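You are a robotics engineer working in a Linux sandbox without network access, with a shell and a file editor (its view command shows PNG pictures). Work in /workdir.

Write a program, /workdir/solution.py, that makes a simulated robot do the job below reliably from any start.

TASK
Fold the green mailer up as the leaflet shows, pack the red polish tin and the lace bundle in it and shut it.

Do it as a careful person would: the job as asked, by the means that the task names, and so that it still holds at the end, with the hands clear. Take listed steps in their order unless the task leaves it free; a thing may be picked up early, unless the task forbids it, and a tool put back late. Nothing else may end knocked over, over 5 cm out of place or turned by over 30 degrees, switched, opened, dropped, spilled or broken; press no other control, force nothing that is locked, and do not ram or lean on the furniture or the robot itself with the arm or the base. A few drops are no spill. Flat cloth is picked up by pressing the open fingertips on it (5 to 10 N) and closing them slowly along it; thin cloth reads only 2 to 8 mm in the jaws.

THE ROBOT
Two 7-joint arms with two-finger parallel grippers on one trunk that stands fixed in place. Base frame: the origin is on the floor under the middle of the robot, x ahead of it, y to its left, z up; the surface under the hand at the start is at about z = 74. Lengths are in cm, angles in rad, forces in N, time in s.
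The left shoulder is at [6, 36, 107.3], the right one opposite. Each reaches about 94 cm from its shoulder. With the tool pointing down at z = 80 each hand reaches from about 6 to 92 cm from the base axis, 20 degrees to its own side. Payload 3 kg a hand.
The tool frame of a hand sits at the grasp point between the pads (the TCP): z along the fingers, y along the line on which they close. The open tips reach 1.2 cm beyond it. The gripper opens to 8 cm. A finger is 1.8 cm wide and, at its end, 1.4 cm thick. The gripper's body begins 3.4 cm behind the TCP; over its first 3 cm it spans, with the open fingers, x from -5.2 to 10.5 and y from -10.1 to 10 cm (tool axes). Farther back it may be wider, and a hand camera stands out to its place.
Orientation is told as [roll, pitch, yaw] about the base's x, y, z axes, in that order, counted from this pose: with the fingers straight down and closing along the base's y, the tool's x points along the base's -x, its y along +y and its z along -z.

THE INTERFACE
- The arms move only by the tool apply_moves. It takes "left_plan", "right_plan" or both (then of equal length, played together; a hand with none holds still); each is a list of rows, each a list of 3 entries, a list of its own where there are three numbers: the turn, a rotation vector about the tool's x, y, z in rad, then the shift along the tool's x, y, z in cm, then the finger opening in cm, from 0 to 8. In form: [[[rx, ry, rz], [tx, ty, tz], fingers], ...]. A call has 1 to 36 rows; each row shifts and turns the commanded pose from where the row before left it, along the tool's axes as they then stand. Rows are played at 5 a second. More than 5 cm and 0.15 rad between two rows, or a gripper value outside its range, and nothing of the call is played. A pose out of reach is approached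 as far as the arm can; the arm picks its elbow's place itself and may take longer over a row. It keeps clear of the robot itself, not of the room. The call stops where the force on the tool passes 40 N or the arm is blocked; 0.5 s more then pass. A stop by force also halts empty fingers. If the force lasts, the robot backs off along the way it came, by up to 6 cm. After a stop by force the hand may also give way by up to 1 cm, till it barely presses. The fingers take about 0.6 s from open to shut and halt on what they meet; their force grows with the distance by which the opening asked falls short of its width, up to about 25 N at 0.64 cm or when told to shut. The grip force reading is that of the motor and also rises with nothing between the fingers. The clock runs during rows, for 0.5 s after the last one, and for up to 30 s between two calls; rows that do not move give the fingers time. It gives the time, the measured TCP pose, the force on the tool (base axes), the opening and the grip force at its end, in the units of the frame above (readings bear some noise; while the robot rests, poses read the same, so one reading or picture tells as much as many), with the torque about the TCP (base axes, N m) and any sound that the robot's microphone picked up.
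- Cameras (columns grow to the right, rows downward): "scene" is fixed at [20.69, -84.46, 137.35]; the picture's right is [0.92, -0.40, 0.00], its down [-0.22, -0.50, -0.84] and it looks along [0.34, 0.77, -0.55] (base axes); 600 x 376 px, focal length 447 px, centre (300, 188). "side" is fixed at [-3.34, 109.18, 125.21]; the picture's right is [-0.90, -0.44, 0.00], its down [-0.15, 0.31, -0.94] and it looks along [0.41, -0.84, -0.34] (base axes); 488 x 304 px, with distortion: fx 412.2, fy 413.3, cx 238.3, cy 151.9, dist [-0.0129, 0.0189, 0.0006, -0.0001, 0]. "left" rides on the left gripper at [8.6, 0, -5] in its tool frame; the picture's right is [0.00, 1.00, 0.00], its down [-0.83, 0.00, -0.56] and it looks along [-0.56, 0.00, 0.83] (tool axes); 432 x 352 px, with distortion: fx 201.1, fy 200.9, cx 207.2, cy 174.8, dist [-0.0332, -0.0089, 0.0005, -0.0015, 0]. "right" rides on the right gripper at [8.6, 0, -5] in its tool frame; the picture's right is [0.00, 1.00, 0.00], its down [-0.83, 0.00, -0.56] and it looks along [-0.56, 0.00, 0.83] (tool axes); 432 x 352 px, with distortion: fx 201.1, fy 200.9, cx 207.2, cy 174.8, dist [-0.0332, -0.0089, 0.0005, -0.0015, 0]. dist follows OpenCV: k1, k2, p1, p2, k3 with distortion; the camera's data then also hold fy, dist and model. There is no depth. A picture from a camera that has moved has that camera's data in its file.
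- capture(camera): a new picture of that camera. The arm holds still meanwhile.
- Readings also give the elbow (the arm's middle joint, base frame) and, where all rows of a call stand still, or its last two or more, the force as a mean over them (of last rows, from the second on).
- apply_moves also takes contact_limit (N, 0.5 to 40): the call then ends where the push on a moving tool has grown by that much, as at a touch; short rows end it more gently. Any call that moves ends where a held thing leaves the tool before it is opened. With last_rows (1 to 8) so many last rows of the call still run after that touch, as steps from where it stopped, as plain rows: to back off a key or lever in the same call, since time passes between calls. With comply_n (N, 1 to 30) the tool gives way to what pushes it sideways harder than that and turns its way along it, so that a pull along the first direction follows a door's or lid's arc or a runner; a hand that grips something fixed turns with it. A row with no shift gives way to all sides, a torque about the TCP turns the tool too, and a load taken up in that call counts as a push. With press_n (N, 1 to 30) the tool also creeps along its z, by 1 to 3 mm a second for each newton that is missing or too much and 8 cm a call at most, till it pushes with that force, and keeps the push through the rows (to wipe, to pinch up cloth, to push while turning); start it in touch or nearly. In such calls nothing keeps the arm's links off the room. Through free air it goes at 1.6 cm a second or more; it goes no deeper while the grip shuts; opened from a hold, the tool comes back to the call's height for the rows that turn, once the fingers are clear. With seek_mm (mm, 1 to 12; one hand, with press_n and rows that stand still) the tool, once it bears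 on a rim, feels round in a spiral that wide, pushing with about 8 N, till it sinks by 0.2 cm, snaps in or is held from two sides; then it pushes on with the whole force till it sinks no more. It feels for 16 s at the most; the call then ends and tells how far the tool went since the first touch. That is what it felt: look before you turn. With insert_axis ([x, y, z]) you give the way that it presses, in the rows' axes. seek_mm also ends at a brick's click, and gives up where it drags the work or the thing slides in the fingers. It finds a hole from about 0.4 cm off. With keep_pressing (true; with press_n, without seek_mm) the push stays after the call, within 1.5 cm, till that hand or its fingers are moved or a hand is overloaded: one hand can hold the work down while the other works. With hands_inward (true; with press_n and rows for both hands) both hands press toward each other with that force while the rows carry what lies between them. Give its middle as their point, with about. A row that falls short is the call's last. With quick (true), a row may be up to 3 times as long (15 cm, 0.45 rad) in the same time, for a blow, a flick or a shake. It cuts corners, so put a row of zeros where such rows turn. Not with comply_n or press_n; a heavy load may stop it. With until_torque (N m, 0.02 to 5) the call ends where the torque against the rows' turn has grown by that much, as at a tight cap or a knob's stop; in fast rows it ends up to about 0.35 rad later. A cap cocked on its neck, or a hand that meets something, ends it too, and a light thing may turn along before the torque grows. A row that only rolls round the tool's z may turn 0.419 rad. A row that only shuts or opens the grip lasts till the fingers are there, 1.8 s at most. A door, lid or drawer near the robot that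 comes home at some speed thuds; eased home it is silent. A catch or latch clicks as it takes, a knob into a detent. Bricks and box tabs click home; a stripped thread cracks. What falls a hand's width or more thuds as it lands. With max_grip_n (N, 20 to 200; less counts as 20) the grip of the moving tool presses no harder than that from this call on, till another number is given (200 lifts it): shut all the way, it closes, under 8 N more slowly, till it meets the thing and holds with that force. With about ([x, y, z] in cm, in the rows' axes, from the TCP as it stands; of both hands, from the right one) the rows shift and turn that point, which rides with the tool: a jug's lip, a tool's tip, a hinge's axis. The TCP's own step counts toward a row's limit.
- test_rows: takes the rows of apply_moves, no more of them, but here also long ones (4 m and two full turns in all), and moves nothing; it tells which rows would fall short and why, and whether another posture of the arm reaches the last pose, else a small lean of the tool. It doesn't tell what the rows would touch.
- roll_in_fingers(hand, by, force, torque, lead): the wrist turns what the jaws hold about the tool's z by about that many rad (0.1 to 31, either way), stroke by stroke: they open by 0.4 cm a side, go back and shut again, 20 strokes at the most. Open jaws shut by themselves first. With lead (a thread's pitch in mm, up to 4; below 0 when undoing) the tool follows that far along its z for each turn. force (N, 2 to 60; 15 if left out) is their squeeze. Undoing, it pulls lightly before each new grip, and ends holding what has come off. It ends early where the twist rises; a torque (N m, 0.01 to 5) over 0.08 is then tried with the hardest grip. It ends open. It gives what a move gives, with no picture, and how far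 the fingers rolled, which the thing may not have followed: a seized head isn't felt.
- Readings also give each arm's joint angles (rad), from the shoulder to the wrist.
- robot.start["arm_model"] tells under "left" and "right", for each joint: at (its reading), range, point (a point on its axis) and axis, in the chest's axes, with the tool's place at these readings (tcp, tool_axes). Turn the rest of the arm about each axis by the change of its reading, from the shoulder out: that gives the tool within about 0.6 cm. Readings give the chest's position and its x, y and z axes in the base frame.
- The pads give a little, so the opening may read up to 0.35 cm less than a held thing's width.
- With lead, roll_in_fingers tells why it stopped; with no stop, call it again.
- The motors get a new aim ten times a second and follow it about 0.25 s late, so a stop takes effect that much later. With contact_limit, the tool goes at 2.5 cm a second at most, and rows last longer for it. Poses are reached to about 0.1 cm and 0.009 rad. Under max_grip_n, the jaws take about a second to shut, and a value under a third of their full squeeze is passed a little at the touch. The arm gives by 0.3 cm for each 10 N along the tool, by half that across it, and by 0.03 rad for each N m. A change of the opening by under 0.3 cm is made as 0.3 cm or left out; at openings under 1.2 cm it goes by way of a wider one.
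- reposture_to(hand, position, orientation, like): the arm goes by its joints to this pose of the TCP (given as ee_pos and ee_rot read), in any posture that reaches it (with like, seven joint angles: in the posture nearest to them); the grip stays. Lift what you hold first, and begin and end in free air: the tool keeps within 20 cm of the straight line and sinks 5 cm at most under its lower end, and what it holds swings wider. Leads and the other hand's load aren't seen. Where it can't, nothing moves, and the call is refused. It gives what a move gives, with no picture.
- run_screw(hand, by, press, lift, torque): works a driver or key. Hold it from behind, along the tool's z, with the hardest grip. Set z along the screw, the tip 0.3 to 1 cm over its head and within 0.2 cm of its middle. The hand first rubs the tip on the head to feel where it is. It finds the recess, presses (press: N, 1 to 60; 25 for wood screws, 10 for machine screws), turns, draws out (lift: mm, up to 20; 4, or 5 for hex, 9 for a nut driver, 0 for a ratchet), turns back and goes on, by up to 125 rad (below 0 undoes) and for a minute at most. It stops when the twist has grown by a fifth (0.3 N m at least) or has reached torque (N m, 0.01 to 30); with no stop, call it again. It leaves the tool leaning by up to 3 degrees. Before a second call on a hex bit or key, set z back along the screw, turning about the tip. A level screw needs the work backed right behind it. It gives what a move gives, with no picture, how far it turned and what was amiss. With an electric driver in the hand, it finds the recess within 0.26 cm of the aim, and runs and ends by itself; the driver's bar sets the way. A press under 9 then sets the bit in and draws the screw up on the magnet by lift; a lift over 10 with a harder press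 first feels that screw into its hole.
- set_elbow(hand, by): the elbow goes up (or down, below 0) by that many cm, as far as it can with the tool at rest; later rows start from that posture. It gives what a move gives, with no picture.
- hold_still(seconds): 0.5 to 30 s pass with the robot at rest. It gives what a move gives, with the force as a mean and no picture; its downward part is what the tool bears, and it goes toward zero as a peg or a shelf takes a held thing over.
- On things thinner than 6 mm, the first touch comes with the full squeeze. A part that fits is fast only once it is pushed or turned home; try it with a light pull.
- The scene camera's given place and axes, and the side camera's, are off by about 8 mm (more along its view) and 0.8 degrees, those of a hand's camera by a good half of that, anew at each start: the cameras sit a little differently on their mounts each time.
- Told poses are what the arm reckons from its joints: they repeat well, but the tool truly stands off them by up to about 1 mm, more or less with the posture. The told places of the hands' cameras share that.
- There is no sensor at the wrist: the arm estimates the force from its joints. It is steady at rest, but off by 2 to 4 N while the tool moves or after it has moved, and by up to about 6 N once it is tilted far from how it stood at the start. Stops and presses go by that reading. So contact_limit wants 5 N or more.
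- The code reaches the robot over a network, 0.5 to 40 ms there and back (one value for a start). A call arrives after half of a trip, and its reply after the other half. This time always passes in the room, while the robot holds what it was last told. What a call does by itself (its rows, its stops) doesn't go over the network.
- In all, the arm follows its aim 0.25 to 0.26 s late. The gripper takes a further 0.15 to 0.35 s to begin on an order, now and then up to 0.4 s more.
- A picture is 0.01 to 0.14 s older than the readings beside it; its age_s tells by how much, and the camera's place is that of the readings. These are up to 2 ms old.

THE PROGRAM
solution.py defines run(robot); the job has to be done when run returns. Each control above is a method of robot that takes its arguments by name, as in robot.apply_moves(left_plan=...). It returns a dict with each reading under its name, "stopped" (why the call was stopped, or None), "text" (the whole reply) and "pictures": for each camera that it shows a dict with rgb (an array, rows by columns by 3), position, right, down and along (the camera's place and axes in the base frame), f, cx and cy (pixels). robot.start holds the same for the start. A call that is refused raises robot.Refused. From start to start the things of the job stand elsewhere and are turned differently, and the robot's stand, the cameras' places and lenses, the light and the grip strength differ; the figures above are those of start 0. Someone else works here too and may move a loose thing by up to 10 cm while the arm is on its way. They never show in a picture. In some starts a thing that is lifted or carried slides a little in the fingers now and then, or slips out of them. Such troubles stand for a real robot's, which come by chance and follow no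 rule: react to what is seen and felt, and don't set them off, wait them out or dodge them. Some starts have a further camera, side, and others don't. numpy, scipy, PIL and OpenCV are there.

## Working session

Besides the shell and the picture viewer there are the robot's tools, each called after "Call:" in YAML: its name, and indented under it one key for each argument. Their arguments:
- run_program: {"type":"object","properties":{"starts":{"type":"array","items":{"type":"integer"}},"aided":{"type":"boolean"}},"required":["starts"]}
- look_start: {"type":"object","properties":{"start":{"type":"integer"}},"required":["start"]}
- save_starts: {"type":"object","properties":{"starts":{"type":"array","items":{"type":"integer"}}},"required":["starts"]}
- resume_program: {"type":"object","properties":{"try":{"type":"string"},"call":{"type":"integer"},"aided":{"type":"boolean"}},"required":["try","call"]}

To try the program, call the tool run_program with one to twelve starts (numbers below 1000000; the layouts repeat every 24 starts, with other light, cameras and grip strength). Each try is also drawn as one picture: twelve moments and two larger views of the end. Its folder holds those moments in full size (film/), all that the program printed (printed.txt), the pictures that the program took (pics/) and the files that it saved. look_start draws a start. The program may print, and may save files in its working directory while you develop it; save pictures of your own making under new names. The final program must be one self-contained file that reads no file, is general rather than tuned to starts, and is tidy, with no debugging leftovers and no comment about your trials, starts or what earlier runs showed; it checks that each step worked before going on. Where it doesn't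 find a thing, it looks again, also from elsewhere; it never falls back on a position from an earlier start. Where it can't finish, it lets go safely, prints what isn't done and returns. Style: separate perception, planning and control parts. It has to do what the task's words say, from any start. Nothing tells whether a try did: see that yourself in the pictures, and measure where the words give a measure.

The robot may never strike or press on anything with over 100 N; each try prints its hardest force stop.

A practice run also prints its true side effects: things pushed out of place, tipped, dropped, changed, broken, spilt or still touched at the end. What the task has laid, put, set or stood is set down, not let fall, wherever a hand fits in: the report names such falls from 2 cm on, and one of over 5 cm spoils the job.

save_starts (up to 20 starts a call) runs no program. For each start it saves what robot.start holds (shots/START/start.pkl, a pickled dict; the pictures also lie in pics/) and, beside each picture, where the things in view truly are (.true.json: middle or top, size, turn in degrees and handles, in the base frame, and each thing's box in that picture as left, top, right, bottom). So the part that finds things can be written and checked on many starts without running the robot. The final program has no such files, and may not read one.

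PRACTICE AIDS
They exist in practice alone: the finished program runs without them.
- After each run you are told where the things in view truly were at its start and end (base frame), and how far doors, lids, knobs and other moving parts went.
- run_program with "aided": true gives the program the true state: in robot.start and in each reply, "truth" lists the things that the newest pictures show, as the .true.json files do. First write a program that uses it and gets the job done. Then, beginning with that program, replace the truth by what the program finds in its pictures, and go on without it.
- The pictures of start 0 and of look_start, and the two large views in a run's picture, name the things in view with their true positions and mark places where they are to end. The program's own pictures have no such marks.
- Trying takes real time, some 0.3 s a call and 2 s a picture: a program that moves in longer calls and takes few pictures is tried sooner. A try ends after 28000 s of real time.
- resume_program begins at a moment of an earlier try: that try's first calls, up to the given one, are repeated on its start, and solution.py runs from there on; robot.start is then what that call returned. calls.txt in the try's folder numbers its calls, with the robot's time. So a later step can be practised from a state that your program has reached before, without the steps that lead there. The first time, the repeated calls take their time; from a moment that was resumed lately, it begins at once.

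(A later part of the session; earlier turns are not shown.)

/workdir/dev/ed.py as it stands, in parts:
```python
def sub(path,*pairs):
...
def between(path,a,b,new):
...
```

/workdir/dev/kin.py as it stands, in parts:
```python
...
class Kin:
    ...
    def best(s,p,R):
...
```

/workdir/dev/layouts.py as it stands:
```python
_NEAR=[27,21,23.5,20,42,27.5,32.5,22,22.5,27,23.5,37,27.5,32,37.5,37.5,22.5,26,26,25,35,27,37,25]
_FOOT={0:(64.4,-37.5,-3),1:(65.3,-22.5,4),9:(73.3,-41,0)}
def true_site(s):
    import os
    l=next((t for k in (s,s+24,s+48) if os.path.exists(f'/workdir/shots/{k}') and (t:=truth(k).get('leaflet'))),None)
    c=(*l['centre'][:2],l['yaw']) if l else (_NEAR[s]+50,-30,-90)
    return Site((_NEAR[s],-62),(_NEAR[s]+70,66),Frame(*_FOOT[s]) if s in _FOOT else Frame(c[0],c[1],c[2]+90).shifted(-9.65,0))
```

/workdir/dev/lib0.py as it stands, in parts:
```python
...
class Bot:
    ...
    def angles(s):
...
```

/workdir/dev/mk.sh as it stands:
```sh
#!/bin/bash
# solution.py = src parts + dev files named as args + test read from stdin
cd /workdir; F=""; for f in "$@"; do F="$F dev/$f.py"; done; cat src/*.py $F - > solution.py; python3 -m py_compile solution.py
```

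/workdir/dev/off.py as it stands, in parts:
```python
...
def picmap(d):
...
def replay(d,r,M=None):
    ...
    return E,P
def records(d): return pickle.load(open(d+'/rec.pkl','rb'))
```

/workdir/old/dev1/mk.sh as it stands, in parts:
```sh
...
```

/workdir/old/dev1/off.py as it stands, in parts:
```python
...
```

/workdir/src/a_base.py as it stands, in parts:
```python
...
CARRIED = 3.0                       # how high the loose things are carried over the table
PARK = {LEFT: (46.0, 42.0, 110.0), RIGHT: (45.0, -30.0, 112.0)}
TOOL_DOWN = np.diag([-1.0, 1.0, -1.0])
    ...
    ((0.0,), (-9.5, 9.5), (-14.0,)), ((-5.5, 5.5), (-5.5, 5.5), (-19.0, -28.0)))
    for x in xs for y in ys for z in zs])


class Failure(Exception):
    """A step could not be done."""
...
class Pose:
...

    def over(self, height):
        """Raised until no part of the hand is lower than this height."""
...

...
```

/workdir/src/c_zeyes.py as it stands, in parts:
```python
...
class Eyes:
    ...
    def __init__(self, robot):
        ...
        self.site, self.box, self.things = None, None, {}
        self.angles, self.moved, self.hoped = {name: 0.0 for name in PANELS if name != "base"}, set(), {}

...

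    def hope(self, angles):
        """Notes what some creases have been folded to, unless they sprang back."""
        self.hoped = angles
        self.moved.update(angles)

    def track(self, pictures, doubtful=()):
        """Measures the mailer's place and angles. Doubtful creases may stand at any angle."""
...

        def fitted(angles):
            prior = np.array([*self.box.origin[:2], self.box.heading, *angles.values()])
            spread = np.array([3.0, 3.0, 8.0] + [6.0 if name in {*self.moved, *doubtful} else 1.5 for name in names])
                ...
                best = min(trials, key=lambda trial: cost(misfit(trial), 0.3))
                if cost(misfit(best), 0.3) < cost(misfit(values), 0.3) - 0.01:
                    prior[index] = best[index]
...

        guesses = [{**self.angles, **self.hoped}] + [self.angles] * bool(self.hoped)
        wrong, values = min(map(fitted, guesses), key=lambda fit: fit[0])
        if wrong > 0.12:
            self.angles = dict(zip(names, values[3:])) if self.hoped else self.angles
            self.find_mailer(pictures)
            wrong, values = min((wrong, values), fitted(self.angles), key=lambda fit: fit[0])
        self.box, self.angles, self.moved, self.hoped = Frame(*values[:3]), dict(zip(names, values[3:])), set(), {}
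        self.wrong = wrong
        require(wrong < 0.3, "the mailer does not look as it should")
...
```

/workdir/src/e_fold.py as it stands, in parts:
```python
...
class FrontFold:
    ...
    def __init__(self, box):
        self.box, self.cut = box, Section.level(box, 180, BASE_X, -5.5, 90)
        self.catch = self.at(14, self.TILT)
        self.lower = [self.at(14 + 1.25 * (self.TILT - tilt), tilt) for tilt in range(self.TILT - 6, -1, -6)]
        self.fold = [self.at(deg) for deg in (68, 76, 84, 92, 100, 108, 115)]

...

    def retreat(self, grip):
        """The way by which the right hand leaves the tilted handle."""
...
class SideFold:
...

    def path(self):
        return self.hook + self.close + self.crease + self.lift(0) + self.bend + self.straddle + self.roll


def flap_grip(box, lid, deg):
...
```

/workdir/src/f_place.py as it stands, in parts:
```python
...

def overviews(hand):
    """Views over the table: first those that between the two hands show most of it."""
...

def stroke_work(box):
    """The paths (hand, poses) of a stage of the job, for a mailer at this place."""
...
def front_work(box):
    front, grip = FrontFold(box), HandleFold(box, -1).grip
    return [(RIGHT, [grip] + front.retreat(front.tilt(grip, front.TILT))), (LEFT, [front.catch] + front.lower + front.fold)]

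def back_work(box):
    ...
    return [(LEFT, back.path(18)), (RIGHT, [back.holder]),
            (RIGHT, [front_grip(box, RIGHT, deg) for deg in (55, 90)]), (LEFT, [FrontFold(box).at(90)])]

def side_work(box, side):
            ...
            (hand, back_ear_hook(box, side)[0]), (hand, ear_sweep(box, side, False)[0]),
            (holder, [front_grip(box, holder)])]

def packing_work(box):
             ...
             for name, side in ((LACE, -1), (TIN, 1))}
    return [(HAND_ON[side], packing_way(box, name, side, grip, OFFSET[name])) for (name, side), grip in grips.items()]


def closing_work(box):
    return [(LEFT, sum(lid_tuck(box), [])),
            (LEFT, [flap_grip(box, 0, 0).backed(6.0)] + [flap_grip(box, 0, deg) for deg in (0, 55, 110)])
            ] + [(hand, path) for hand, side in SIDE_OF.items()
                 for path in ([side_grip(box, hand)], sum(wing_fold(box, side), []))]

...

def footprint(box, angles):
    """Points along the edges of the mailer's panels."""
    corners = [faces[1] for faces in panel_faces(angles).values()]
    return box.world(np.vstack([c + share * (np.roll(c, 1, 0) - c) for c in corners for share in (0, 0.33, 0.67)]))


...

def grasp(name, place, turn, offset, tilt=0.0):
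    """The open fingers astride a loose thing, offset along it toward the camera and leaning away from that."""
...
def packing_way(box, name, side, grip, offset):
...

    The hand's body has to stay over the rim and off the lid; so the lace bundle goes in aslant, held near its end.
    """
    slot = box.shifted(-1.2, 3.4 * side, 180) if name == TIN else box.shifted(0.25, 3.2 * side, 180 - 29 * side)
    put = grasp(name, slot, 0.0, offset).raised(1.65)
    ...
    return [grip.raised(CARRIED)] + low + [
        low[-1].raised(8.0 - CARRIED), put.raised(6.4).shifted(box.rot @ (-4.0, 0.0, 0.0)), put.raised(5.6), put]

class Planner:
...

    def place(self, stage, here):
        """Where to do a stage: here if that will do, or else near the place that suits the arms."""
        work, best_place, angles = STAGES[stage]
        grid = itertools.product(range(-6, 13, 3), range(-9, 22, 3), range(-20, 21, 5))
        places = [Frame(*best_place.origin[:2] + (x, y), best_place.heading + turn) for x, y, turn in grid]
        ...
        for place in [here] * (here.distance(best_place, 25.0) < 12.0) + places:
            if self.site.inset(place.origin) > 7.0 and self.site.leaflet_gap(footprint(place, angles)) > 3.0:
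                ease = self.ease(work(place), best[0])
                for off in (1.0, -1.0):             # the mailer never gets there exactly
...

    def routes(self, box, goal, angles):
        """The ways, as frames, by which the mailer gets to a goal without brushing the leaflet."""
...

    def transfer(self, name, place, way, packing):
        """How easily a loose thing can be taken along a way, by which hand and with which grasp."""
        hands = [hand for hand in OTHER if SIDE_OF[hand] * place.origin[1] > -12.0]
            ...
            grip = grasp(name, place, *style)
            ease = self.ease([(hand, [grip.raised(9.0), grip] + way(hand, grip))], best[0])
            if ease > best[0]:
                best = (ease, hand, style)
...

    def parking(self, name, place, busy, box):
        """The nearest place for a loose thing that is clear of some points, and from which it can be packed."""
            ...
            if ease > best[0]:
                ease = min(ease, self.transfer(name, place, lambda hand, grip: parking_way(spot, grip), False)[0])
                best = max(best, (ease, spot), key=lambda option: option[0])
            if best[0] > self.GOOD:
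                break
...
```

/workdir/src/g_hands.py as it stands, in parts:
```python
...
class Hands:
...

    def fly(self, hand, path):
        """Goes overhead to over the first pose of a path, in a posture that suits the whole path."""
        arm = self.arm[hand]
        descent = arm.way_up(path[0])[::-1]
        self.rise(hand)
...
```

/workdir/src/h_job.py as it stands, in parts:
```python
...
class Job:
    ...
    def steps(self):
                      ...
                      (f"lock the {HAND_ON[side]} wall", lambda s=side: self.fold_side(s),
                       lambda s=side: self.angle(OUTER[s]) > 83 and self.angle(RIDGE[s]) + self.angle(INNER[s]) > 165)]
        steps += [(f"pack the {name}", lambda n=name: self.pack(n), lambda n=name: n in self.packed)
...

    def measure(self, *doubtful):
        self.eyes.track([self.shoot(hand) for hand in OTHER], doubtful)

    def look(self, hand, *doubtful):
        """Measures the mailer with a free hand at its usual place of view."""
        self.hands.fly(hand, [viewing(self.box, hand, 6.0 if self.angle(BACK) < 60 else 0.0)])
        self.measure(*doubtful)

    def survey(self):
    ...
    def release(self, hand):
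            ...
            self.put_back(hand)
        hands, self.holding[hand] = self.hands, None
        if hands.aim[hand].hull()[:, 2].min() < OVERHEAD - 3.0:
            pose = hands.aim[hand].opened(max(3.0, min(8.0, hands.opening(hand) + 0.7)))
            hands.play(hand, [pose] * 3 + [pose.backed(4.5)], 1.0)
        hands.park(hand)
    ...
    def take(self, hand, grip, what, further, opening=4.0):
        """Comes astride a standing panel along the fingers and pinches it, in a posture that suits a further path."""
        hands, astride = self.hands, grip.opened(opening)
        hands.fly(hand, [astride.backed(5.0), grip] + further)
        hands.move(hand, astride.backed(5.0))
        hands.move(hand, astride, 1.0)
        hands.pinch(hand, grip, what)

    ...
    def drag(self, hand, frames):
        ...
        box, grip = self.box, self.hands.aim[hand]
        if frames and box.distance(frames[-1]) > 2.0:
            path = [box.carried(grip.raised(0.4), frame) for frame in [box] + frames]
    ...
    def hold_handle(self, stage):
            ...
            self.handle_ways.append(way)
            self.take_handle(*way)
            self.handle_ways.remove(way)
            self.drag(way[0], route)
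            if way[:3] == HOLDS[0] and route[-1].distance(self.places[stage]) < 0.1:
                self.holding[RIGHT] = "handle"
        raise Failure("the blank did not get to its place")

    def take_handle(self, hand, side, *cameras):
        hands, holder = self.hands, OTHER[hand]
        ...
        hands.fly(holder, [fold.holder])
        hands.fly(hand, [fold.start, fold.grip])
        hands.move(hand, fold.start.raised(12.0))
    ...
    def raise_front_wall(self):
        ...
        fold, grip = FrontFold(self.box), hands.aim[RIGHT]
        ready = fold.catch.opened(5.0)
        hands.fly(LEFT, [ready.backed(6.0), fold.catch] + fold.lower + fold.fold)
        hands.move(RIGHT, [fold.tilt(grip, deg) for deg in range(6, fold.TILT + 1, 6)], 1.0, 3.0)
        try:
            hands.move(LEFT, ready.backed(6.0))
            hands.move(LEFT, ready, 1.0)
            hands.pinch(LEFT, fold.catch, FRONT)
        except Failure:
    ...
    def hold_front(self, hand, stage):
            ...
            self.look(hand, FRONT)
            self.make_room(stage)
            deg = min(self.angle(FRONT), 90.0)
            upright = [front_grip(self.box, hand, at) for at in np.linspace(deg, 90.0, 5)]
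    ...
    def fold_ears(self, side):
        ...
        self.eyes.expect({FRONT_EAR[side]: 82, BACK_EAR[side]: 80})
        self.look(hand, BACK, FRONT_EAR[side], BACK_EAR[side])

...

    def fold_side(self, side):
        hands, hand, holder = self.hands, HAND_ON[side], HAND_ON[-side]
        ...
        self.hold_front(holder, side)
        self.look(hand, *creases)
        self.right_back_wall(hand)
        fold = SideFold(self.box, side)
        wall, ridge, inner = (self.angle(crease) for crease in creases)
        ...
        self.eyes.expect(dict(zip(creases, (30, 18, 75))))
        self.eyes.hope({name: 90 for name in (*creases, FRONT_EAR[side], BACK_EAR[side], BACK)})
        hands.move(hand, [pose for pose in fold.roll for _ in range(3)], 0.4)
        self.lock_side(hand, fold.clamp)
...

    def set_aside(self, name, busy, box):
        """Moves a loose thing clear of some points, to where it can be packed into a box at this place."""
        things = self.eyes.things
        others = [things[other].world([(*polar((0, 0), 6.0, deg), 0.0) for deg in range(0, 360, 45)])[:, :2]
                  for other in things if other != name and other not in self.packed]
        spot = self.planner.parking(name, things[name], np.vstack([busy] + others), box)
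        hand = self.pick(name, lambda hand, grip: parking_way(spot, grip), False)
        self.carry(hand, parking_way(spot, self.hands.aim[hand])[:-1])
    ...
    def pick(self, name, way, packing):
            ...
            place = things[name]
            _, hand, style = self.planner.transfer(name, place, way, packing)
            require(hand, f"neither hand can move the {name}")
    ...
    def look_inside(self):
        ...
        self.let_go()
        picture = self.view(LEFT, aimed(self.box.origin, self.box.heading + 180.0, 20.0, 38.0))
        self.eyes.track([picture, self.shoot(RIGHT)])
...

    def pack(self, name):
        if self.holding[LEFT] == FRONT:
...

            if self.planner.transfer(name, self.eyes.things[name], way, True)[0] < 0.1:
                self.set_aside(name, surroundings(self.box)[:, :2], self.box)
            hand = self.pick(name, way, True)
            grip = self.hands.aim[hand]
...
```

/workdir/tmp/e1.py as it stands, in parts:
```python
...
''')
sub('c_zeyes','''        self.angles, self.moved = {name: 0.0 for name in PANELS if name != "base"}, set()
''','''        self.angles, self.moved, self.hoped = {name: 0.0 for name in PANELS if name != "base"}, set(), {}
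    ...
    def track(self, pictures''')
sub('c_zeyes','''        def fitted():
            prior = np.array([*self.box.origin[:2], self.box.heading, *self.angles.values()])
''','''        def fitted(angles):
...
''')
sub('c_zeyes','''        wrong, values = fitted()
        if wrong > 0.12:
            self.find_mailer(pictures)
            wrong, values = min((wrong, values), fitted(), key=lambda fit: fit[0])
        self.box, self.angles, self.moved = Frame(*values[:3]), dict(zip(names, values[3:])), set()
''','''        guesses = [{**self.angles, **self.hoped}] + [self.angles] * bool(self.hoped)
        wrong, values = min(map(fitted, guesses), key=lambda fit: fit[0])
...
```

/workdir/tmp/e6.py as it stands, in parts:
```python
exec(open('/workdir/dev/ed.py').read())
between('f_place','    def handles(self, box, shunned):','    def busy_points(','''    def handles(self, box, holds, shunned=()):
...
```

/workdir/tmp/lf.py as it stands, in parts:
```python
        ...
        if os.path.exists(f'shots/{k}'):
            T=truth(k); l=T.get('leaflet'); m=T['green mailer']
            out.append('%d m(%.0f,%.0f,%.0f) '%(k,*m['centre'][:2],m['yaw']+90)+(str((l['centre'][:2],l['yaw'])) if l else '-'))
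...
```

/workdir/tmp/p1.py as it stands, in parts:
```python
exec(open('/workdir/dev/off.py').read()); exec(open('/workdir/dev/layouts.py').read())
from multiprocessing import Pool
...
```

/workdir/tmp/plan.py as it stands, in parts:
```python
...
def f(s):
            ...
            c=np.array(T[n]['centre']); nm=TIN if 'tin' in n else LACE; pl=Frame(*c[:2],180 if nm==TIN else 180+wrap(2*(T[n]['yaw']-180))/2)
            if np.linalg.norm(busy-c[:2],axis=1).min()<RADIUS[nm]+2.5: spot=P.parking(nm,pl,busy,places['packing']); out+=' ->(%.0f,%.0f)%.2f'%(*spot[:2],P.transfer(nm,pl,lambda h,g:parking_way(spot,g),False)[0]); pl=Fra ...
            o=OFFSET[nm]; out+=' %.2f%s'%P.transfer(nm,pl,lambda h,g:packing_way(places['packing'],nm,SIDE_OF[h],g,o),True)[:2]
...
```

```bash
cd /workdir && cat > tmp/doubt.py <<'E'
exec(open('/workdir/dev/off.py').read())
from multiprocessing import Pool
def f(a):
    d,i=a; r=records(d)[i]; 
    try: E,P=replay(d,r,MAPS[d])
    except Exception as e: return []
    T={k:t['now'] for k,t in r['T'].items() if 'now' in t and k in PANELS}
    if 'green mailer' not in r['T'] or r['T']['green mailer']['tilt']>2: return []
    E.angles.update(T); m=r['T']['green mailer']; E.box=Frame(*m['centre'][:2],wrap(m['yaw']+90))
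    try: E.track(P)
    except Failure: return []
    S=[E.mailer_sight(p) for p in P]
    def c(an): pl=mailer_plates(E.box,an); return cost(np.concatenate([s.misfit(pl) for s in S]),.3)
    c0=c(E.angles); out=[]
    for n in r['doubtful']:
        if n not in T: continue
        far=[(c({**E.angles,n:g}),g) for g in range(-30,131,8) if abs(g-T[n])>35]
        out.append((n.replace('left ','').replace('right ',''),d[-11:],r['pics'][0][0],round(T[n]),round(c0,3),round(min(far)[0]-c0,3),min(far)[1],round(c({**E.angles,n:(0 if T[n]>45 else 85)})-c0,3)))
    return out
D=[d for d in sorted(glob.glob('/workdir/runs/08[4-7]*')) if glob.glob(d+'/rec.pkl')]
MAPS={d:picmap(d) for d in D}
J=[(d,i) for d in D for i,r in enumerate(records(d)) if r['kind']=='track' and r.get('doubtful')]
with Pool() as Q: R=sum(Q.map(f,J,4),[])
pickle.dump(R,open('tmp/doubt.pkl','wb'))
for n in sorted({r[0] for r in R}):
  for lo,hi in ((-50,45),(45,200)):
    x=[r for r in R if r[0]==n and lo<=r[3]<hi]
    if x: print(n,'true',lo,len(x),'c0',np.percentile([r[4] for r in x],(10,50,90)).round(3).tolist(),'far-c0',np.percentile([r[5] for r in x],(0,10,50,90)).round(3).tolist(),'other-c0',np.percentile([r[7] for r in x],(0,10,50,90)).round(3).tolist())
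E
time OMP_NUM_THREADS=1 python3 tmp/doubt.py
```

```text
back ear true 45 15 c0 [0.01, 0.022, 0.035] far-c0 [0.0, 0.0, 0.001, 0.001] other-c0 [0.003, 0.004, 0.006, 0.009]
back wall true -50 21 c0 [0.016, 0.026, 0.043] far-c0 [0.377, 0.444, 0.633, 0.798] other-c0 [0.554, 0.696, 0.951, 1.265]
back wall true 45 32 c0 [0.01, 0.026, 0.054] far-c0 [0.128, 0.137, 0.266, 0.674] other-c0 [0.135, 0.169, 0.298, 0.756]
front ear true 45 15 c0 [0.01, 0.022, 0.035] far-c0 [-0.016, -0.014, -0.003, -0.0] other-c0 [-0.016, -0.014, -0.002, 0.001]
front wall true 45 16 c0 [0.023, 0.03, 0.037] far-c0 [0.004, 0.004, 0.128, 0.153] other-c0 [0.063, 0.066, 0.166, 0.196]
inner wall true -50 36 c0 [0.012, 0.019, 0.034] far-c0 [0.022, 0.038, 0.052, 0.108] other-c0 [0.099, 0.113, 0.179, 0.246]
inner wall true 45 16 c0 [0.012, 0.05, 0.084] far-c0 [-0.143, -0.036, 0.0, 0.005] other-c0 [-0.006, -0.002, 0.0, 0.038]
lid true -50 3 c0 [0.03, 0.032, 0.057] far-c0 [0.553, 0.567, 0.624, 0.634] other-c0 [0.691, 0.691, 0.691, 0.734]
lid true 45 3 c0 [0.02, 0.02, 0.03] far-c0 [0.016, 0.016, 0.018, 0.021] other-c0 [0.142, 0.143, 0.148, 0.157]
lid wing true 45 3 c0 [0.006, 0.006, 0.022] far-c0 [-0.001, -0.001, 0.0, -0.0] other-c0 [0.009, 0.01, 0.013, 0.014]
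outer wall true -50 2 c0 [0.024, 0.026, 0.029] far-c0 [0.16, 0.161, 0.167, 0.173] other-c0 [0.387, 0.388, 0.39, 0.392]
tuck flap true -50 3 c0 [0.004, 0.006, 0.008] far-c0 [0.021, 0.026, 0.045, 0.059] other-c0 [0.03, 0.036, 0.058, 0.07]
tuck flap true 45 3 c0 [0.007, 0.009, 0.01] far-c0 [0.002, 0.002, 0.004, 0.015] other-c0 [0.02, 0.021, 0.024, 0.035]
wall top true 45 11 c0 [0.013, 0.05, 0.083] far-c0 [-0.04, -0.032, 0.0, 0.0] other-c0 [-0.029, -0.025, 0.0, 0.007]
real	0m41.483s
user	1m17.493s
sys	0m0.908s
```

```bash
cd /workdir && cp -r src bak/src_d && cat dev/ed.py && sed -n 152,194p src/a_base.py && cat > tmp/e.py <<'E'
exec(open('/workdir/dev/ed.py').read())
sub('a_base','RIGHT: (45.0, -30.0, 112.0)}','RIGHT: (45.0, -38.0, 112.0)}',
 '''    for x in xs for y in ys for z in zs])
''','''    for x in xs for y in ys for z in zs])
# fingers, their rail, camera and wrist with a margin: least and greatest x, greatest y and z in tool axes
HAND_PARTS = ((-1.6, 1.6, 6.3, TIP), (-3.7, 3.7, 10.7, -2.9), (-5.8, 11.0, 2.6, -3.1), (-6.0, 6.0, 6.0, -10.0))
''',
 '''    def over(self, height):''','''    def touches(self, points):
        """Whether the hand meets any of these points on its way here along its fingers."""
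        x, y, z = ((points - self.p) @ self.rot).T
        return any(np.any((x0 < x) & (x < x1) & (abs(y) < y1) & (z < z1)) for x0, x1, y1, z1 in HAND_PARTS)

    def over(self, height):''')
sub('c_zeyes','''        self.angles, self.moved, self.hoped = {name: 0.0 for name in PANELS if name != "base"}, set(), {}''',
 '''        self.angles, self.moved = {name: 0.0 for name in PANELS if name != "base"}, set()''',
 '''    def hope(self, angles):
        """Notes what some creases have been folded to, unless they sprang back."""
        self.hoped = angles
        self.moved.update(angles)

''','',
 '''        def fitted(angles):
            prior = np.array([*self.box.origin[:2], self.box.heading, *angles.values()])''',
 '''        def fitted():
            prior = np.array([*self.box.origin[:2], self.box.heading, *self.angles.values()])''',
 'if cost(misfit(best), 0.3) < cost(misfit(values), 0.3) - 0.01:','if cost(misfit(best), 0.3) < 0.85 * cost(misfit(values), 0.3) - 0.01:',
 '''        guesses = [{**self.angles, **self.hoped}] + [self.angles] * bool(self.hoped)
        wrong, values = min(map(fitted, guesses), key=lambda fit: fit[0])
        if wrong > 0.12:
            self.angles = dict(zip(names, values[3:])) if self.hoped else self.angles
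            self.find_mailer(pictures)
            wrong, values = min((wrong, values), fitted(self.angles), key=lambda fit: fit[0])
        self.box, self.angles, self.moved, self.hoped = Frame(*values[:3]), dict(zip(names, values[3:])), set(), {}
''','''        wrong, values = fitted()
        if wrong > 0.12:
            self.find_mailer(pictures)
            wrong, values = min((wrong, values), fitted(), key=lambda fit: fit[0])
        self.box, self.angles, self.moved = Frame(*values[:3]), dict(zip(names, values[3:])), set()
''')
sub('e_fold','''        self.catch = self.at(14, self.TILT)
''','''        self.catch = self.at(14, self.TILT)
        self.approach = [self.catch.opened(5.0).backed(6.0), self.catch.opened(5.0)]
''',
'''    def retreat(self, grip):''','''    def path(self):
        return self.approach + self.lower + self.fold

    def retreat(self, grip):''')
sub('f_place','''def overviews(hand):''','''def inside_view(box):
    return aimed(box.origin, box.heading + 180.0, 20.0, 38.0)


def overviews(hand):''',
'''def stroke_work(box):''','''def approach(grip, opening=4.0):
    """The way along the fingers to astride a panel."""
    return [grip.opened(opening).backed(5.0), grip.opened(opening)]


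def stroke_work(box):''',
'''    return [(RIGHT, [grip] + front.retreat(front.tilt(grip, front.TILT))), (LEFT, [front.catch] + front.lower + front.fold)]''',
'''    return [(RIGHT, [grip] + front.retreat(front.tilt(grip, front.TILT))), (LEFT, front.path())]''',
'''            (RIGHT, [front_grip(box, RIGHT, deg) for deg in (55, 90)]), (LEFT, [FrontFold(box).at(90)])]''',
'''            (RIGHT, approach(front_grip(box, RIGHT, 55)) + [front_grip(box, RIGHT)]), (LEFT, [FrontFold(box).at(60)])]''',
'''            (holder, [front_grip(box, holder)])]''','''            (holder, [front_grip(box, holder)]), (LEFT, approach(front_grip(box, LEFT)))]''',
'''    return [(HAND_ON[side], packing_way(box, name, side, grip, OFFSET[name])) for (name, side), grip in grips.items()]''',
'''    return [(HAND_ON[side], packing_way(box, name, side, grip, OFFSET[name])) for (name, side), grip in grips.items()
            ] + [(LEFT, [inside_view(box)]), (RIGHT, approach(side_grip(box, RIGHT)))]''',
'''            (LEFT, [flap_grip(box, 0, 0).backed(6.0)] + [flap_grip(box, 0, deg) for deg in (0, 55, 110)])''',
'''            (LEFT, approach(flap_grip(box, 0, 0)) + [flap_grip(box, 0, deg) for deg in (55, 110)])''',
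'''for path in ([side_grip(box, hand)], sum(''','''for path in (approach(side_grip(box, hand)), sum(''',
'''def footprint(box, angles):
    """Points along the edges of the mailer's panels."""
    corners = [faces[1] for faces in panel_faces(angles).values()]
    return box.world(np.vstack([c + share * (np.roll(c, 1, 0) - c) for c in corners for share in (0, 0.33, 0.67)]))
''','''def footprint(box, angles, count=3):
    """So many points along each edge of the mailer's panels."""
    corners = [faces[1] for faces in panel_faces(angles).values()]
    return box.world(np.vstack([c + i / count * (np.roll(c, 1, 0) - c) for c in corners for i in range(count)]))
''',
'''        low[-1].raised(8.0 - CARRIED), put.raised(6.4).shifted(box.rot @ (-4.0, 0.0, 0.0)), put.raised(5.6), put]''',
'''        low[-1].raised(11.5 - CARRIED), put.raised(9.5).shifted(box.rot @ (-4.0, 0.0, 0.0)), put.raised(5.6), put]''',
'''    The hand's body has to stay over the rim and off the lid; so the lace bundle goes in aslant, held near its end.
''','''    The hand's body has to stay over the rim and off the lid; so the lace bundle goes in aslant, held near its end.
    It clears the rim even if its free end droops.
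''',
'''    def place(self, stage, here):
        """Where to do a stage: here if that will do, or else near the place that suits the arms."""''',
'''    def place(self, stage, here, shunned=()):
        """Where to do a stage: here if that will do, or else near the place that suits the arms. Not by some points."""''',
'''range(-6, 13, 3), range(-9, 22, 3), range(-20, 21, 5))''','''range(-15, 16, 3), range(-18, 31, 3), range(-50, 21, 5))''',
'''            if self.site.inset(place.origin) > 7.0 and self.site.leaflet_gap(footprint(place, angles)) > 3.0:
''','''            if any(np.linalg.norm(surroundings(place) - point, axis=1).min() < 3.0 for point in shunned):
                continue
            if self.site.inset(place.origin) > 7.0 and self.site.leaflet_gap(footprint(place, angles)) > 3.0:
''',
'''    def transfer(self, name, place, way, packing):
        """How easily a loose thing can be taken along a way, by which hand and with which grasp."""''',
'''    def transfer(self, name, place, way, packing, obstacles=np.zeros((0, 3))):
        """How easily a loose thing can be taken along a way, by which hand and with which grasp."""''',
'''            ease = self.ease([(hand, [grip.raised(9.0), grip] + way(hand, grip))], best[0])
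''','''            if grip.touches(obstacles):
                continue
            ease = self.ease([(hand, [grip.raised(9.0), grip] + way(hand, grip))], best[0])
''',
'''    def parking(self, name, place, busy, box):''','''    def parking(self, name, place, busy, box, obstacles):''',
'''                ease = min(ease, self.transfer(name, place, lambda hand, grip: parking_way(spot, grip), False)[0])
''','''                ease = min(ease, self.transfer(
                    name, place, lambda hand, grip: parking_way(spot, grip), False, obstacles)[0])
''')
sub('g_hands','''    def fly(self, hand, path):
        """Goes overhead to over the first pose of a path, in a posture that suits the whole path."""
        arm = self.arm[hand]
''','''    def fly(self, hand, path, further=None):
        """Goes overhead to over the start of a path, in a posture that suits it and, if there is one, a further path."""
        arm = self.arm[hand]
        if further and arm.posture_for(path + further)[0] > 0.0:
            path = path + further
''')
sub('h_job','''lambda s=side: self.angle(OUTER[s]) > 83 and self.angle(RIDGE[s]) + self.angle(INNER[s]) > 165)]''','''lambda s=side: self.angle(OUTER[s]) > 83)]''',
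'''        self.eyes.track([self.shoot(hand) for hand in OTHER], doubtful)

    def look(self, hand, *doubtful):
        """Measures the mailer with a free hand at its usual place of view."""
        self.hands.fly(hand, [viewing(self.box, hand, 6.0 if self.angle(BACK) < 60 else 0.0)])
        self.measure(*doubtful)
''','''        pictures = [self.shoot(hand) for hand in OTHER]
        self.eyes.track(pictures, doubtful)
        return pictures

    def look(self, hand, *doubtful, ahead=0.0):
        """Measures the mailer with a free hand at its usual place of view, or ahead of that."""
        self.hands.fly(hand, [viewing(self.box, hand, ahead + 6.0 * (self.angle(BACK) < 60))])
        return self.measure(*doubtful)
''',
'''        hands, self.holding[hand] = self.hands, None
        if hands.aim[hand].hull()[:, 2].min() < OVERHEAD - 3.0:
            pose = hands.aim[hand].opened(max(3.0, min(8.0, hands.opening(hand) + 0.7)))
''','''        hands, least = self.hands, 6.0 if self.holding[hand] in ("blank", "handle") else 3.0
        self.holding[hand] = None
        if hands.aim[hand].hull()[:, 2].min() < OVERHEAD - 3.0:
            pose = hands.aim[hand].opened(np.clip(hands.opening(hand) + 0.7, least, 8.0))
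''',
'''        hands, astride = self.hands, grip.opened(opening)
        hands.fly(hand, [astride.backed(5.0), grip] + further)
        hands.move(hand, astride.backed(5.0))
        hands.move(hand, astride, 1.0)
''','''        hands, (ready, astride) = self.hands, approach(grip, opening)
        hands.fly(hand, [ready, astride], further)
        hands.move(hand, ready)
        hands.move(hand, astride, 1.0)
''',
'box.distance(frames[-1]) > 2.0:','box.distance(frames[-1], 25.0) > 1.5:',
'''            self.take_handle(*way)
            self.handle_ways.remove(way)
            self.drag(way[0], route)
            if way[:3] == HOLDS[0] and route[-1].distance(self.places[stage]) < 0.1:
                self.holding[RIGHT] = "handle"
''','''            last = way[:3] == HOLDS[0] and route[-1].distance(self.places[stage]) < 0.1
            further = [HandleFold(frame, *way[1:]).grip for frame in route]
            self.take_handle(further + last * front_work(self.places["front"])[0][1], *way)
            self.handle_ways.remove(way)
            self.drag(way[0], route)
            if last:
                self.holding[RIGHT] = "handle"
''',
'def take_handle(self, hand, side, *cameras):','def take_handle(self, further, hand, side, *cameras):',
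'hands.fly(hand, [fold.start, fold.grip])','hands.fly(hand, [fold.start, fold.grip], further)',
'''        ready = fold.catch.opened(5.0)
        hands.fly(LEFT, [ready.backed(6.0), fold.catch] + fold.lower + fold.fold)
''','''        hands.fly(LEFT, fold.path(), [FrontFold(self.places["back"]).at(60)])
''',
'''            hands.move(LEFT, ready.backed(6.0))
            hands.move(LEFT, ready, 1.0)
''','''            hands.move(LEFT, fold.approach[0])
            hands.move(LEFT, fold.approach[1], 1.0)
''',
'''            self.make_room(stage)
            deg =''','''            if stage in HAND_ON:
                self.make_room(stage)
            deg =''',
'self.look(hand, BACK, FRONT_EAR[side], BACK_EAR[side])','self.look(hand, BACK, FRONT_EAR[side], BACK_EAR[side], ahead=9.0)',
'''    def fold_side(self, side):''','''    def look_at_side(self, hand):
        """A side wall stays upright only when it is locked, and then hides its other parts."""
        side = SIDE_OF[hand]
        pictures = self.look(hand, OUTER[side])
        if self.angle(OUTER[side]) > 75.0:
            self.eyes.angles.update({crease[side]: 90.0 for crease in (RIDGE, INNER, FRONT_EAR, BACK_EAR)})
        else:
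            if self.angle(RIDGE[side]) > 80.0:
                self.eyes.expect({RIDGE[side]: 18, INNER[side]: 75})
            self.eyes.track(pictures, (OUTER[side], RIDGE[side], INNER[side]))

    def fold_side(self, side):''',
'''        self.look(hand, *creases)
        self.right_back_wall(hand)''','''        self.look_at_side(hand)
        self.right_back_wall(hand)''',
'''        self.eyes.hope({name: 90 for name in (*creases, FRONT_EAR[side], BACK_EAR[side], BACK)})
''','',
'''        self.look(hand, *creases)

''','''        self.eyes.expect({name: 90 for name in (*creases, BACK)})
        self.look_at_side(hand)

''',
'''    def set_aside(self, name, busy, box):''','''    def obstacles(self, name):
        """Points of the mailer and of the other loose thing, which a hand must not meet as it takes a thing."""
        rings = [place.world([(*polar((0, 0), RADIUS[other], deg), 2.0) for deg in range(0, 360, 30)])
                 for other, place in self.eyes.things.items() if other != name and other not in self.packed]
        return np.vstack([footprint(self.box, self.eyes.angles, 8)] + rings)

    def set_aside(self, name, busy, box):''',
'''        things = self.eyes.things
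        others = [things[other].world([(*polar((0, 0), 6.0, deg), 0.0) for deg in range(0, 360, 45)])[:, :2]
                  for other in things if other != name and other not in self.packed]
        spot = self.planner.parking(name, things[name], np.vstack([busy] + others), box)
''','''        things, obstacles = self.eyes.things, self.obstacles(name)
        spot = self.planner.parking(name, things[name], np.vstack([busy, obstacles[:, :2]]), box, obstacles)
''',
'_, hand, style = self.planner.transfer(name, place, way, packing)','_, hand, style = self.planner.transfer(name, place, way, packing, self.obstacles(name))',
'self.view(LEFT, aimed(self.box.origin, self.box.heading + 180.0, 20.0, 38.0))','self.view(LEFT, inside_view(self.box))',
'''    def pack(self, name):''','''    def get_at(self, name, way):
        """Sees to it that a hand can take a thing along a way: draws the box back from it, or moves it a little."""
        place = self.eyes.things[name]
        if self.planner.transfer(name, place, way, True, self.obstacles(name))[0] > 0.1:
            return
        if np.linalg.norm(surroundings(self.box) - place.origin, axis=1).min() < 3.0:
            self.places["packing"] = self.planner.place("packing", self.box, [place.origin])
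            self.hold_front(LEFT if self.box.local(place.origin)[1] < 0.0 else RIGHT, "packing")
            self.look_inside()
        if self.planner.transfer(name, place, way, True, self.obstacles(name))[0] < 0.1:
            self.set_aside(name, surroundings(self.box)[:, :2], self.box)

    def pack(self, name):''',
'''            if self.planner.transfer(name, self.eyes.things[name], way, True)[0] < 0.1:
                self.set_aside(name, surroundings(self.box)[:, :2], self.box)
            hand = self.pick''','''            self.get_at(name, way)
            hand = self.pick''')
E
python3 tmp/e.py && sed -i "s/spot=P.parking(nm,pl,busy,places\['packing'\])/spot=P.parking(nm,pl,busy,places['packing'],footprint(box,{},8))/" tmp/plan.py && (OMP_NUM_THREADS=1 timeout 560 python3 -u tmp/plan.py > tmp/plan.out 2>&1; cat tmp/plan.out)
```

```text
def sub(path,*pairs):
    path='/workdir/src/'+path+'.py' if '/' not in path else path
    s=open(path).read()
    for a,b in zip(pairs[::2],pairs[1::2]):
        assert s.count(a)>=1,(path,a)
        s=s.replace(a,b)
    open(path,'w').write(s)
def between(path,a,b,new):
    path='/workdir/src/'+path+'.py' if '/' not in path else path
    s=open(path).read(); i=s.index(a); j=s.index(b,i+1) if b else len(s)
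    open(path,'w').write(s[:i]+new+s[j:])
        start = goal
    return poses


class Frame:
    """A frame that stands on the table."""

    def __init__(self, x, y, heading):
        self.origin, self.heading, self.rot = np.array([x, y, TABLE]), float(heading), yaw(heading)

    def world(self, points):
        return np.asarray(points, float) @ self.rot.T + self.origin

    def local(self, points):
        return (np.asarray(points, float) - self.origin) @ self.rot

    def shifted(self, x, y, turn=0.0):
        return Frame(*self.world((x, y, 0.0))[:2], self.heading + turn)

    def blend(self, other, share):
        return Frame(*(self.origin + (other.origin - self.origin) * share)[:2],
                     self.heading + wrap(other.heading - self.heading) * share)

    def distance(self, other, radius=10.0):
        """About how far a point at this radius moves between the two frames."""
        turn = np.radians(wrap(other.heading - self.heading))
        return float(np.hypot(np.linalg.norm(other.origin - self.origin), radius * turn))

    def pose(self, point, rot, opening, tool_point=(0.0, 0.0, TIP)):
        """The hand pose that puts a point of the tool on a point of this frame."""
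        rot = self.rot @ rot
        return Pose(self.world(point) - rot @ np.asarray(tool_point, float), rot, opening)

    def carried(self, pose, goal):
        """A hand pose that moves along when this frame moves to the goal frame."""
        return Pose(goal.world(self.local(pose.p)), goal.rot @ self.rot.T @ pose.rot, pose.opening)

    def tilted(self, pose, heading, offset, deg):
        """A hand pose turned about a line on the table, so that what lies toward heading rises."""
        turn, pivot = lean(self.heading + heading, -deg), self.world(offset * toward(heading))
        return Pose(pivot + turn @ (pose.p - pivot), turn @ pose.rot, pose.opening)


0 (45,11,18) fr:(39,4,17) ba:(45,7,32) 1:(53,8,2) -1:(50,5,-3) cl:(53,26,-3)[0.23] R-1> {0s} ->(61,42)0.73 0.42L ->(49,-39)0.42 0.52R 269s
1 (36,15,-11) st:(42,7,32) fr:(36,1,22) ba:(42,7,32) 1:(53,8,2) -1:(50,8,-8) pa:(53,8,2) cl:(47,-4,-13)[0.22] R-1> {1s} ->(46,54)0.60 0.59L 0.00None 133s
2 (38,-9,20) st:(45,7,32) fr:(39,4,17) ba:(45,7,32) 1:(53,8,2) -1:(53,5,2) cl:(53,23,-8) R-1> {0s} ->(40,45)0.46 0.45L ->(37,-45)0.35 0.46R 47s
3 (49,1,-15) st:(45,7,32) fr:(39,4,17) ba:(45,7,32) 1:(53,8,2) -1:(50,5,-3) cl:(47,-4,-13) R-1> {1s} ->(40,45)0.62 0.45L 0.56R 51s
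4 (59,7,21) st:(54,7,42) fr:(54,7,22) ba:(54,7,47) 1:(53,8,2) -1:(56,8,2) R-1> {1s} 0.54L ->(58,-36)0.52 0.45R 13s
5 (41,-3,-26) st:(45,7,32) fr:(42,7,27) 1:(53,8,2) -1:(53,8,7) cl:(50,11,-8) L1>(51,7,17) R-1> {4s} ->(64,39)0.65 0.31L ->(43,-36)0.47 0.35R 16s
6 (60,6,-17) st:(45,7,32) fr:(45,7,27) ba:(45,7,32) 1:(53,8,2) -1:(53,8,7) cl:(50,11,-3) R-1> {1s} ->(43,48)0.33 0.43L ->(58,-36)0.59 0.48R 10s
7 (51,-6,-16) st:(45,7,32) fr:(45,7,37) 1:(53,8,2) -1:(53,8,7) cl:(50,11,-3) R-1> {1s} ->(37,48)0.49 0.27L 0.00None 11s
8 (36,13,1) st:(42,7,27) fr:(39,1,12) ba:(42,7,32) 1:(53,8,-3) -1:(47,8,-3) pa:(53,8,2) cl:(53,29,-3)[0.23] R-1> {1s} ->(64,39)0.47 0.45L ->(46,-39)0.62 0.37R 216s
9 (57,-2,-71) st:(45,7,32) fr:(42,7,27) 1:(53,8,2) -1:(53,8,7) cl:(50,11,-8) R-1>(51,7,32) R-1> {3s} ->(37,51)0.61 0.39L 0.41R 14s
10 (41,-2,7) st:(42,7,27) fr:(39,13,42) 1:(53,8,2) -1:(50,8,-8) pa:(53,8,2) cl:(53,23,2) R-1> {1s} ->(46,48)0.68 0.60L ->(40,-42)0.48 0.45R 32s
11 (63,10,-95) st:(48,7,32) fr:(48,7,22) ba:(48,7,37) 1:(53,8,2) -1:(53,8,7) cl:(50,8,-3) R-1>(48,7,-28) R-1> R-1> {102s} ->(46,48)0.61 0.50L 0.58R 109s
12 (41,-6,-33) st:(45,7,32) fr:(42,7,27) 1:(53,8,2) -1:(53,8,7) cl:(53,17,-3) L1>(51,-1,32) R-1> {3s} ->(61,42)0.68 0.28L ->(40,-39)0.41 0.58R 20s
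13 (51,9,7) st:(45,7,32) fr:(45,7,22) ba:(45,7,32) 1:(53,8,2) -1:(53,8,7) cl:(50,11,-8) R-1> {1s} ->(61,42)0.54 0.28L ->(46,-36)0.66 0.45R 11s
14 (52,14,-18) st:(48,7,32) fr:(45,7,32) 1:(53,8,2) -1:(53,8,7) cl:(50,8,-3) R-1> R-1> {1s} ->(46,48)0.44 0.50L ->(58,-36)0.54 0.47R 10s
15 (61,-3,42) st:(48,7,32) fr:(48,7,27) ba:(48,7,37) 1:(53,8,2) -1:(53,8,7) cl:(53,8,-3) L1>(54,-1,32) R-1> {3s} ->(64,39)0.49 0.31L ->(55,-36)0.47 0.71R 12s
```

```bash
cd /workdir && cat > tmp/e.py <<'E'
exec(open('/workdir/dev/ed.py').read())
between('f_place','    def place(self, stage','    def routes(','''    def place(self, stage, here, shunned=()):
        """Where to do a stage: here if that will do, or else near the place that suits the arms. Not by some points."""
        work, best_place, angles = STAGES[stage]
        grid = itertools.product(range(-15, 16, 3), range(-18, 31, 3), range(-50, 21, 5))
        places = [Frame(*best_place.origin[:2] + (x, y), best_place.heading + turn) for x, y, turn in grid]
        places.sort(key=lambda p: p.distance(best_place, 25.0) + 1.5 * max(0.0, 12.0 - self.site.inset(p.origin)))
        best = (0.0, None)
        for count, place in enumerate([here] * (here.distance(best_place, 25.0) < 12.0) + places):
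            if best[0] > self.GOOD * (1.0 - count / len(places)):
                break
            if (self.site.inset(place.origin) > 7.0 and self.site.leaflet_gap(footprint(place, angles)) > 3.0
                    and not any(crowds(place, point) for point in shunned)):
                ease = self.ease(work(place), best[0])
                for off in (1.0, -1.0):             # the mailer never gets there exactly
                    if ease > best[0]:
                        ease = min(ease, 4.0 * self.ease(work(place.shifted(0.7 * off, -0.7 * off, 1.5 * off))))
                if ease > best[0]:
                    best = (ease, place)
        require(best[1], "there is no room on the table for the work")
        return best[1]

''')
sub('f_place','''def grasp(name''','''def crowds(box, point):
    return np.linalg.norm(surroundings(box) - point, axis=1).min() < 3.0


def grasp(name''')
sub('h_job','if np.linalg.norm(surroundings(self.box) - place.origin, axis=1).min() < 3.0:','if crowds(self.box, place.origin):')
E
python3 tmp/e.py; (OMP_NUM_THREADS=1 timeout 560 python3 -u tmp/plan.py 16 17 18 19 20 21 22 23 0 8 > tmp/plan.out 2>&1; cat tmp/plan.out)
```

```text
16 (45,4,-15) st:(39,7,12)[0.25] fr:(36,-2,7)[0.19] ba:(45,13,32) 1:(53,8,2) -1:(44,29,2)[0.13] pa:(53,8,2) cl:(53,26,-3)[0.15] R-1> {1s} ->(40,48)0.27 0.46L ->(40,-45)0.33 0.28R 124s
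17 (58,5,66) st:(45,7,32) fr:(42,7,22) 1:(53,8,2) -1:(53,8,7) cl:(50,14,-13) L1>(57,15,47) R-1> {30s} ->(37,48)0.62 0.27L ->(55,-36)0.41 0.71R 50s
18 (44,-13,-8) st:(45,7,32) fr:(39,4,17) ba:(45,7,32) 1:(53,8,2) -1:(50,5,-3) cl:(50,17,-18)[0.25] R-1> {1s} ->(67,36)0.45 0.48L ->(49,-51)0.61 0.59R 37s
19 (45,-11,121) st:(45,7,32) fr:(45,7,27) ba:(45,7,32) 1:(53,8,2) -1:(53,8,7) cl:(53,11,2) L-1>(40,7,32) R-1> {1s} ->(43,48)0.51 0.43L 0.66R 15s
20 (52,-9,119) st:(45,7,32) fr:(45,7,27) ba:(45,7,32) 1:(53,8,2) -1:(53,8,7) cl:(50,11,-8) L-1>(40,7,32) R-1> {49s} ->(67,39)0.70 0.28L ->(55,-36)0.47 0.71R 68s
21 (55,10,153) st:(42,7,27) fr:(39,1,17) ba:(42,7,32) 1:(53,8,-3) -1:(47,8,-3) pa:(53,8,2) cl:(53,29,-3)[0.22] L-1> R-1> {2s} ->(61,48)0.62 0.44L 0.29R 130s
22 (54,1,7) st:(48,7,32) fr:(48,7,17) ba:(48,7,37) 1:(53,8,2) -1:(53,8,7) cl:(50,2,-8) R-1> {1s} ->(64,39)0.66 0.31L 0.25R 18s
23 (45,2,115) st:(45,7,32) fr:(42,10,37) 1:(53,8,2) -1:(53,8,7) cl:(53,17,-3) L-1>(40,7,32) R-1> {2s} ->(40,48)0.30 0.31L ->(40,-36)0.52 0.47R 25s
0 (45,11,18) fr:(39,4,17) ba:(45,7,32) 1:(53,8,2) -1:(50,5,-3) cl:(50,23,-8)[0.18] R-1> {1s} ->(61,42)0.73 0.42L ->(49,-39)0.42 0.52R 75s
8 (36,13,1) st:(42,7,27) fr:(39,1,12) ba:(42,7,32) 1:(53,8,-3) -1:(47,8,-3) pa:(53,8,2) cl:(53,29,-3)[0.23] R-1> {1s} ->(64,39)0.47 0.45L ->(46,-39)0.62 0.37R 114s
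```

```bash
cd /workdir && dev/mk.sh tr <<< "TRIES=3"
```

```text
(no output)
```

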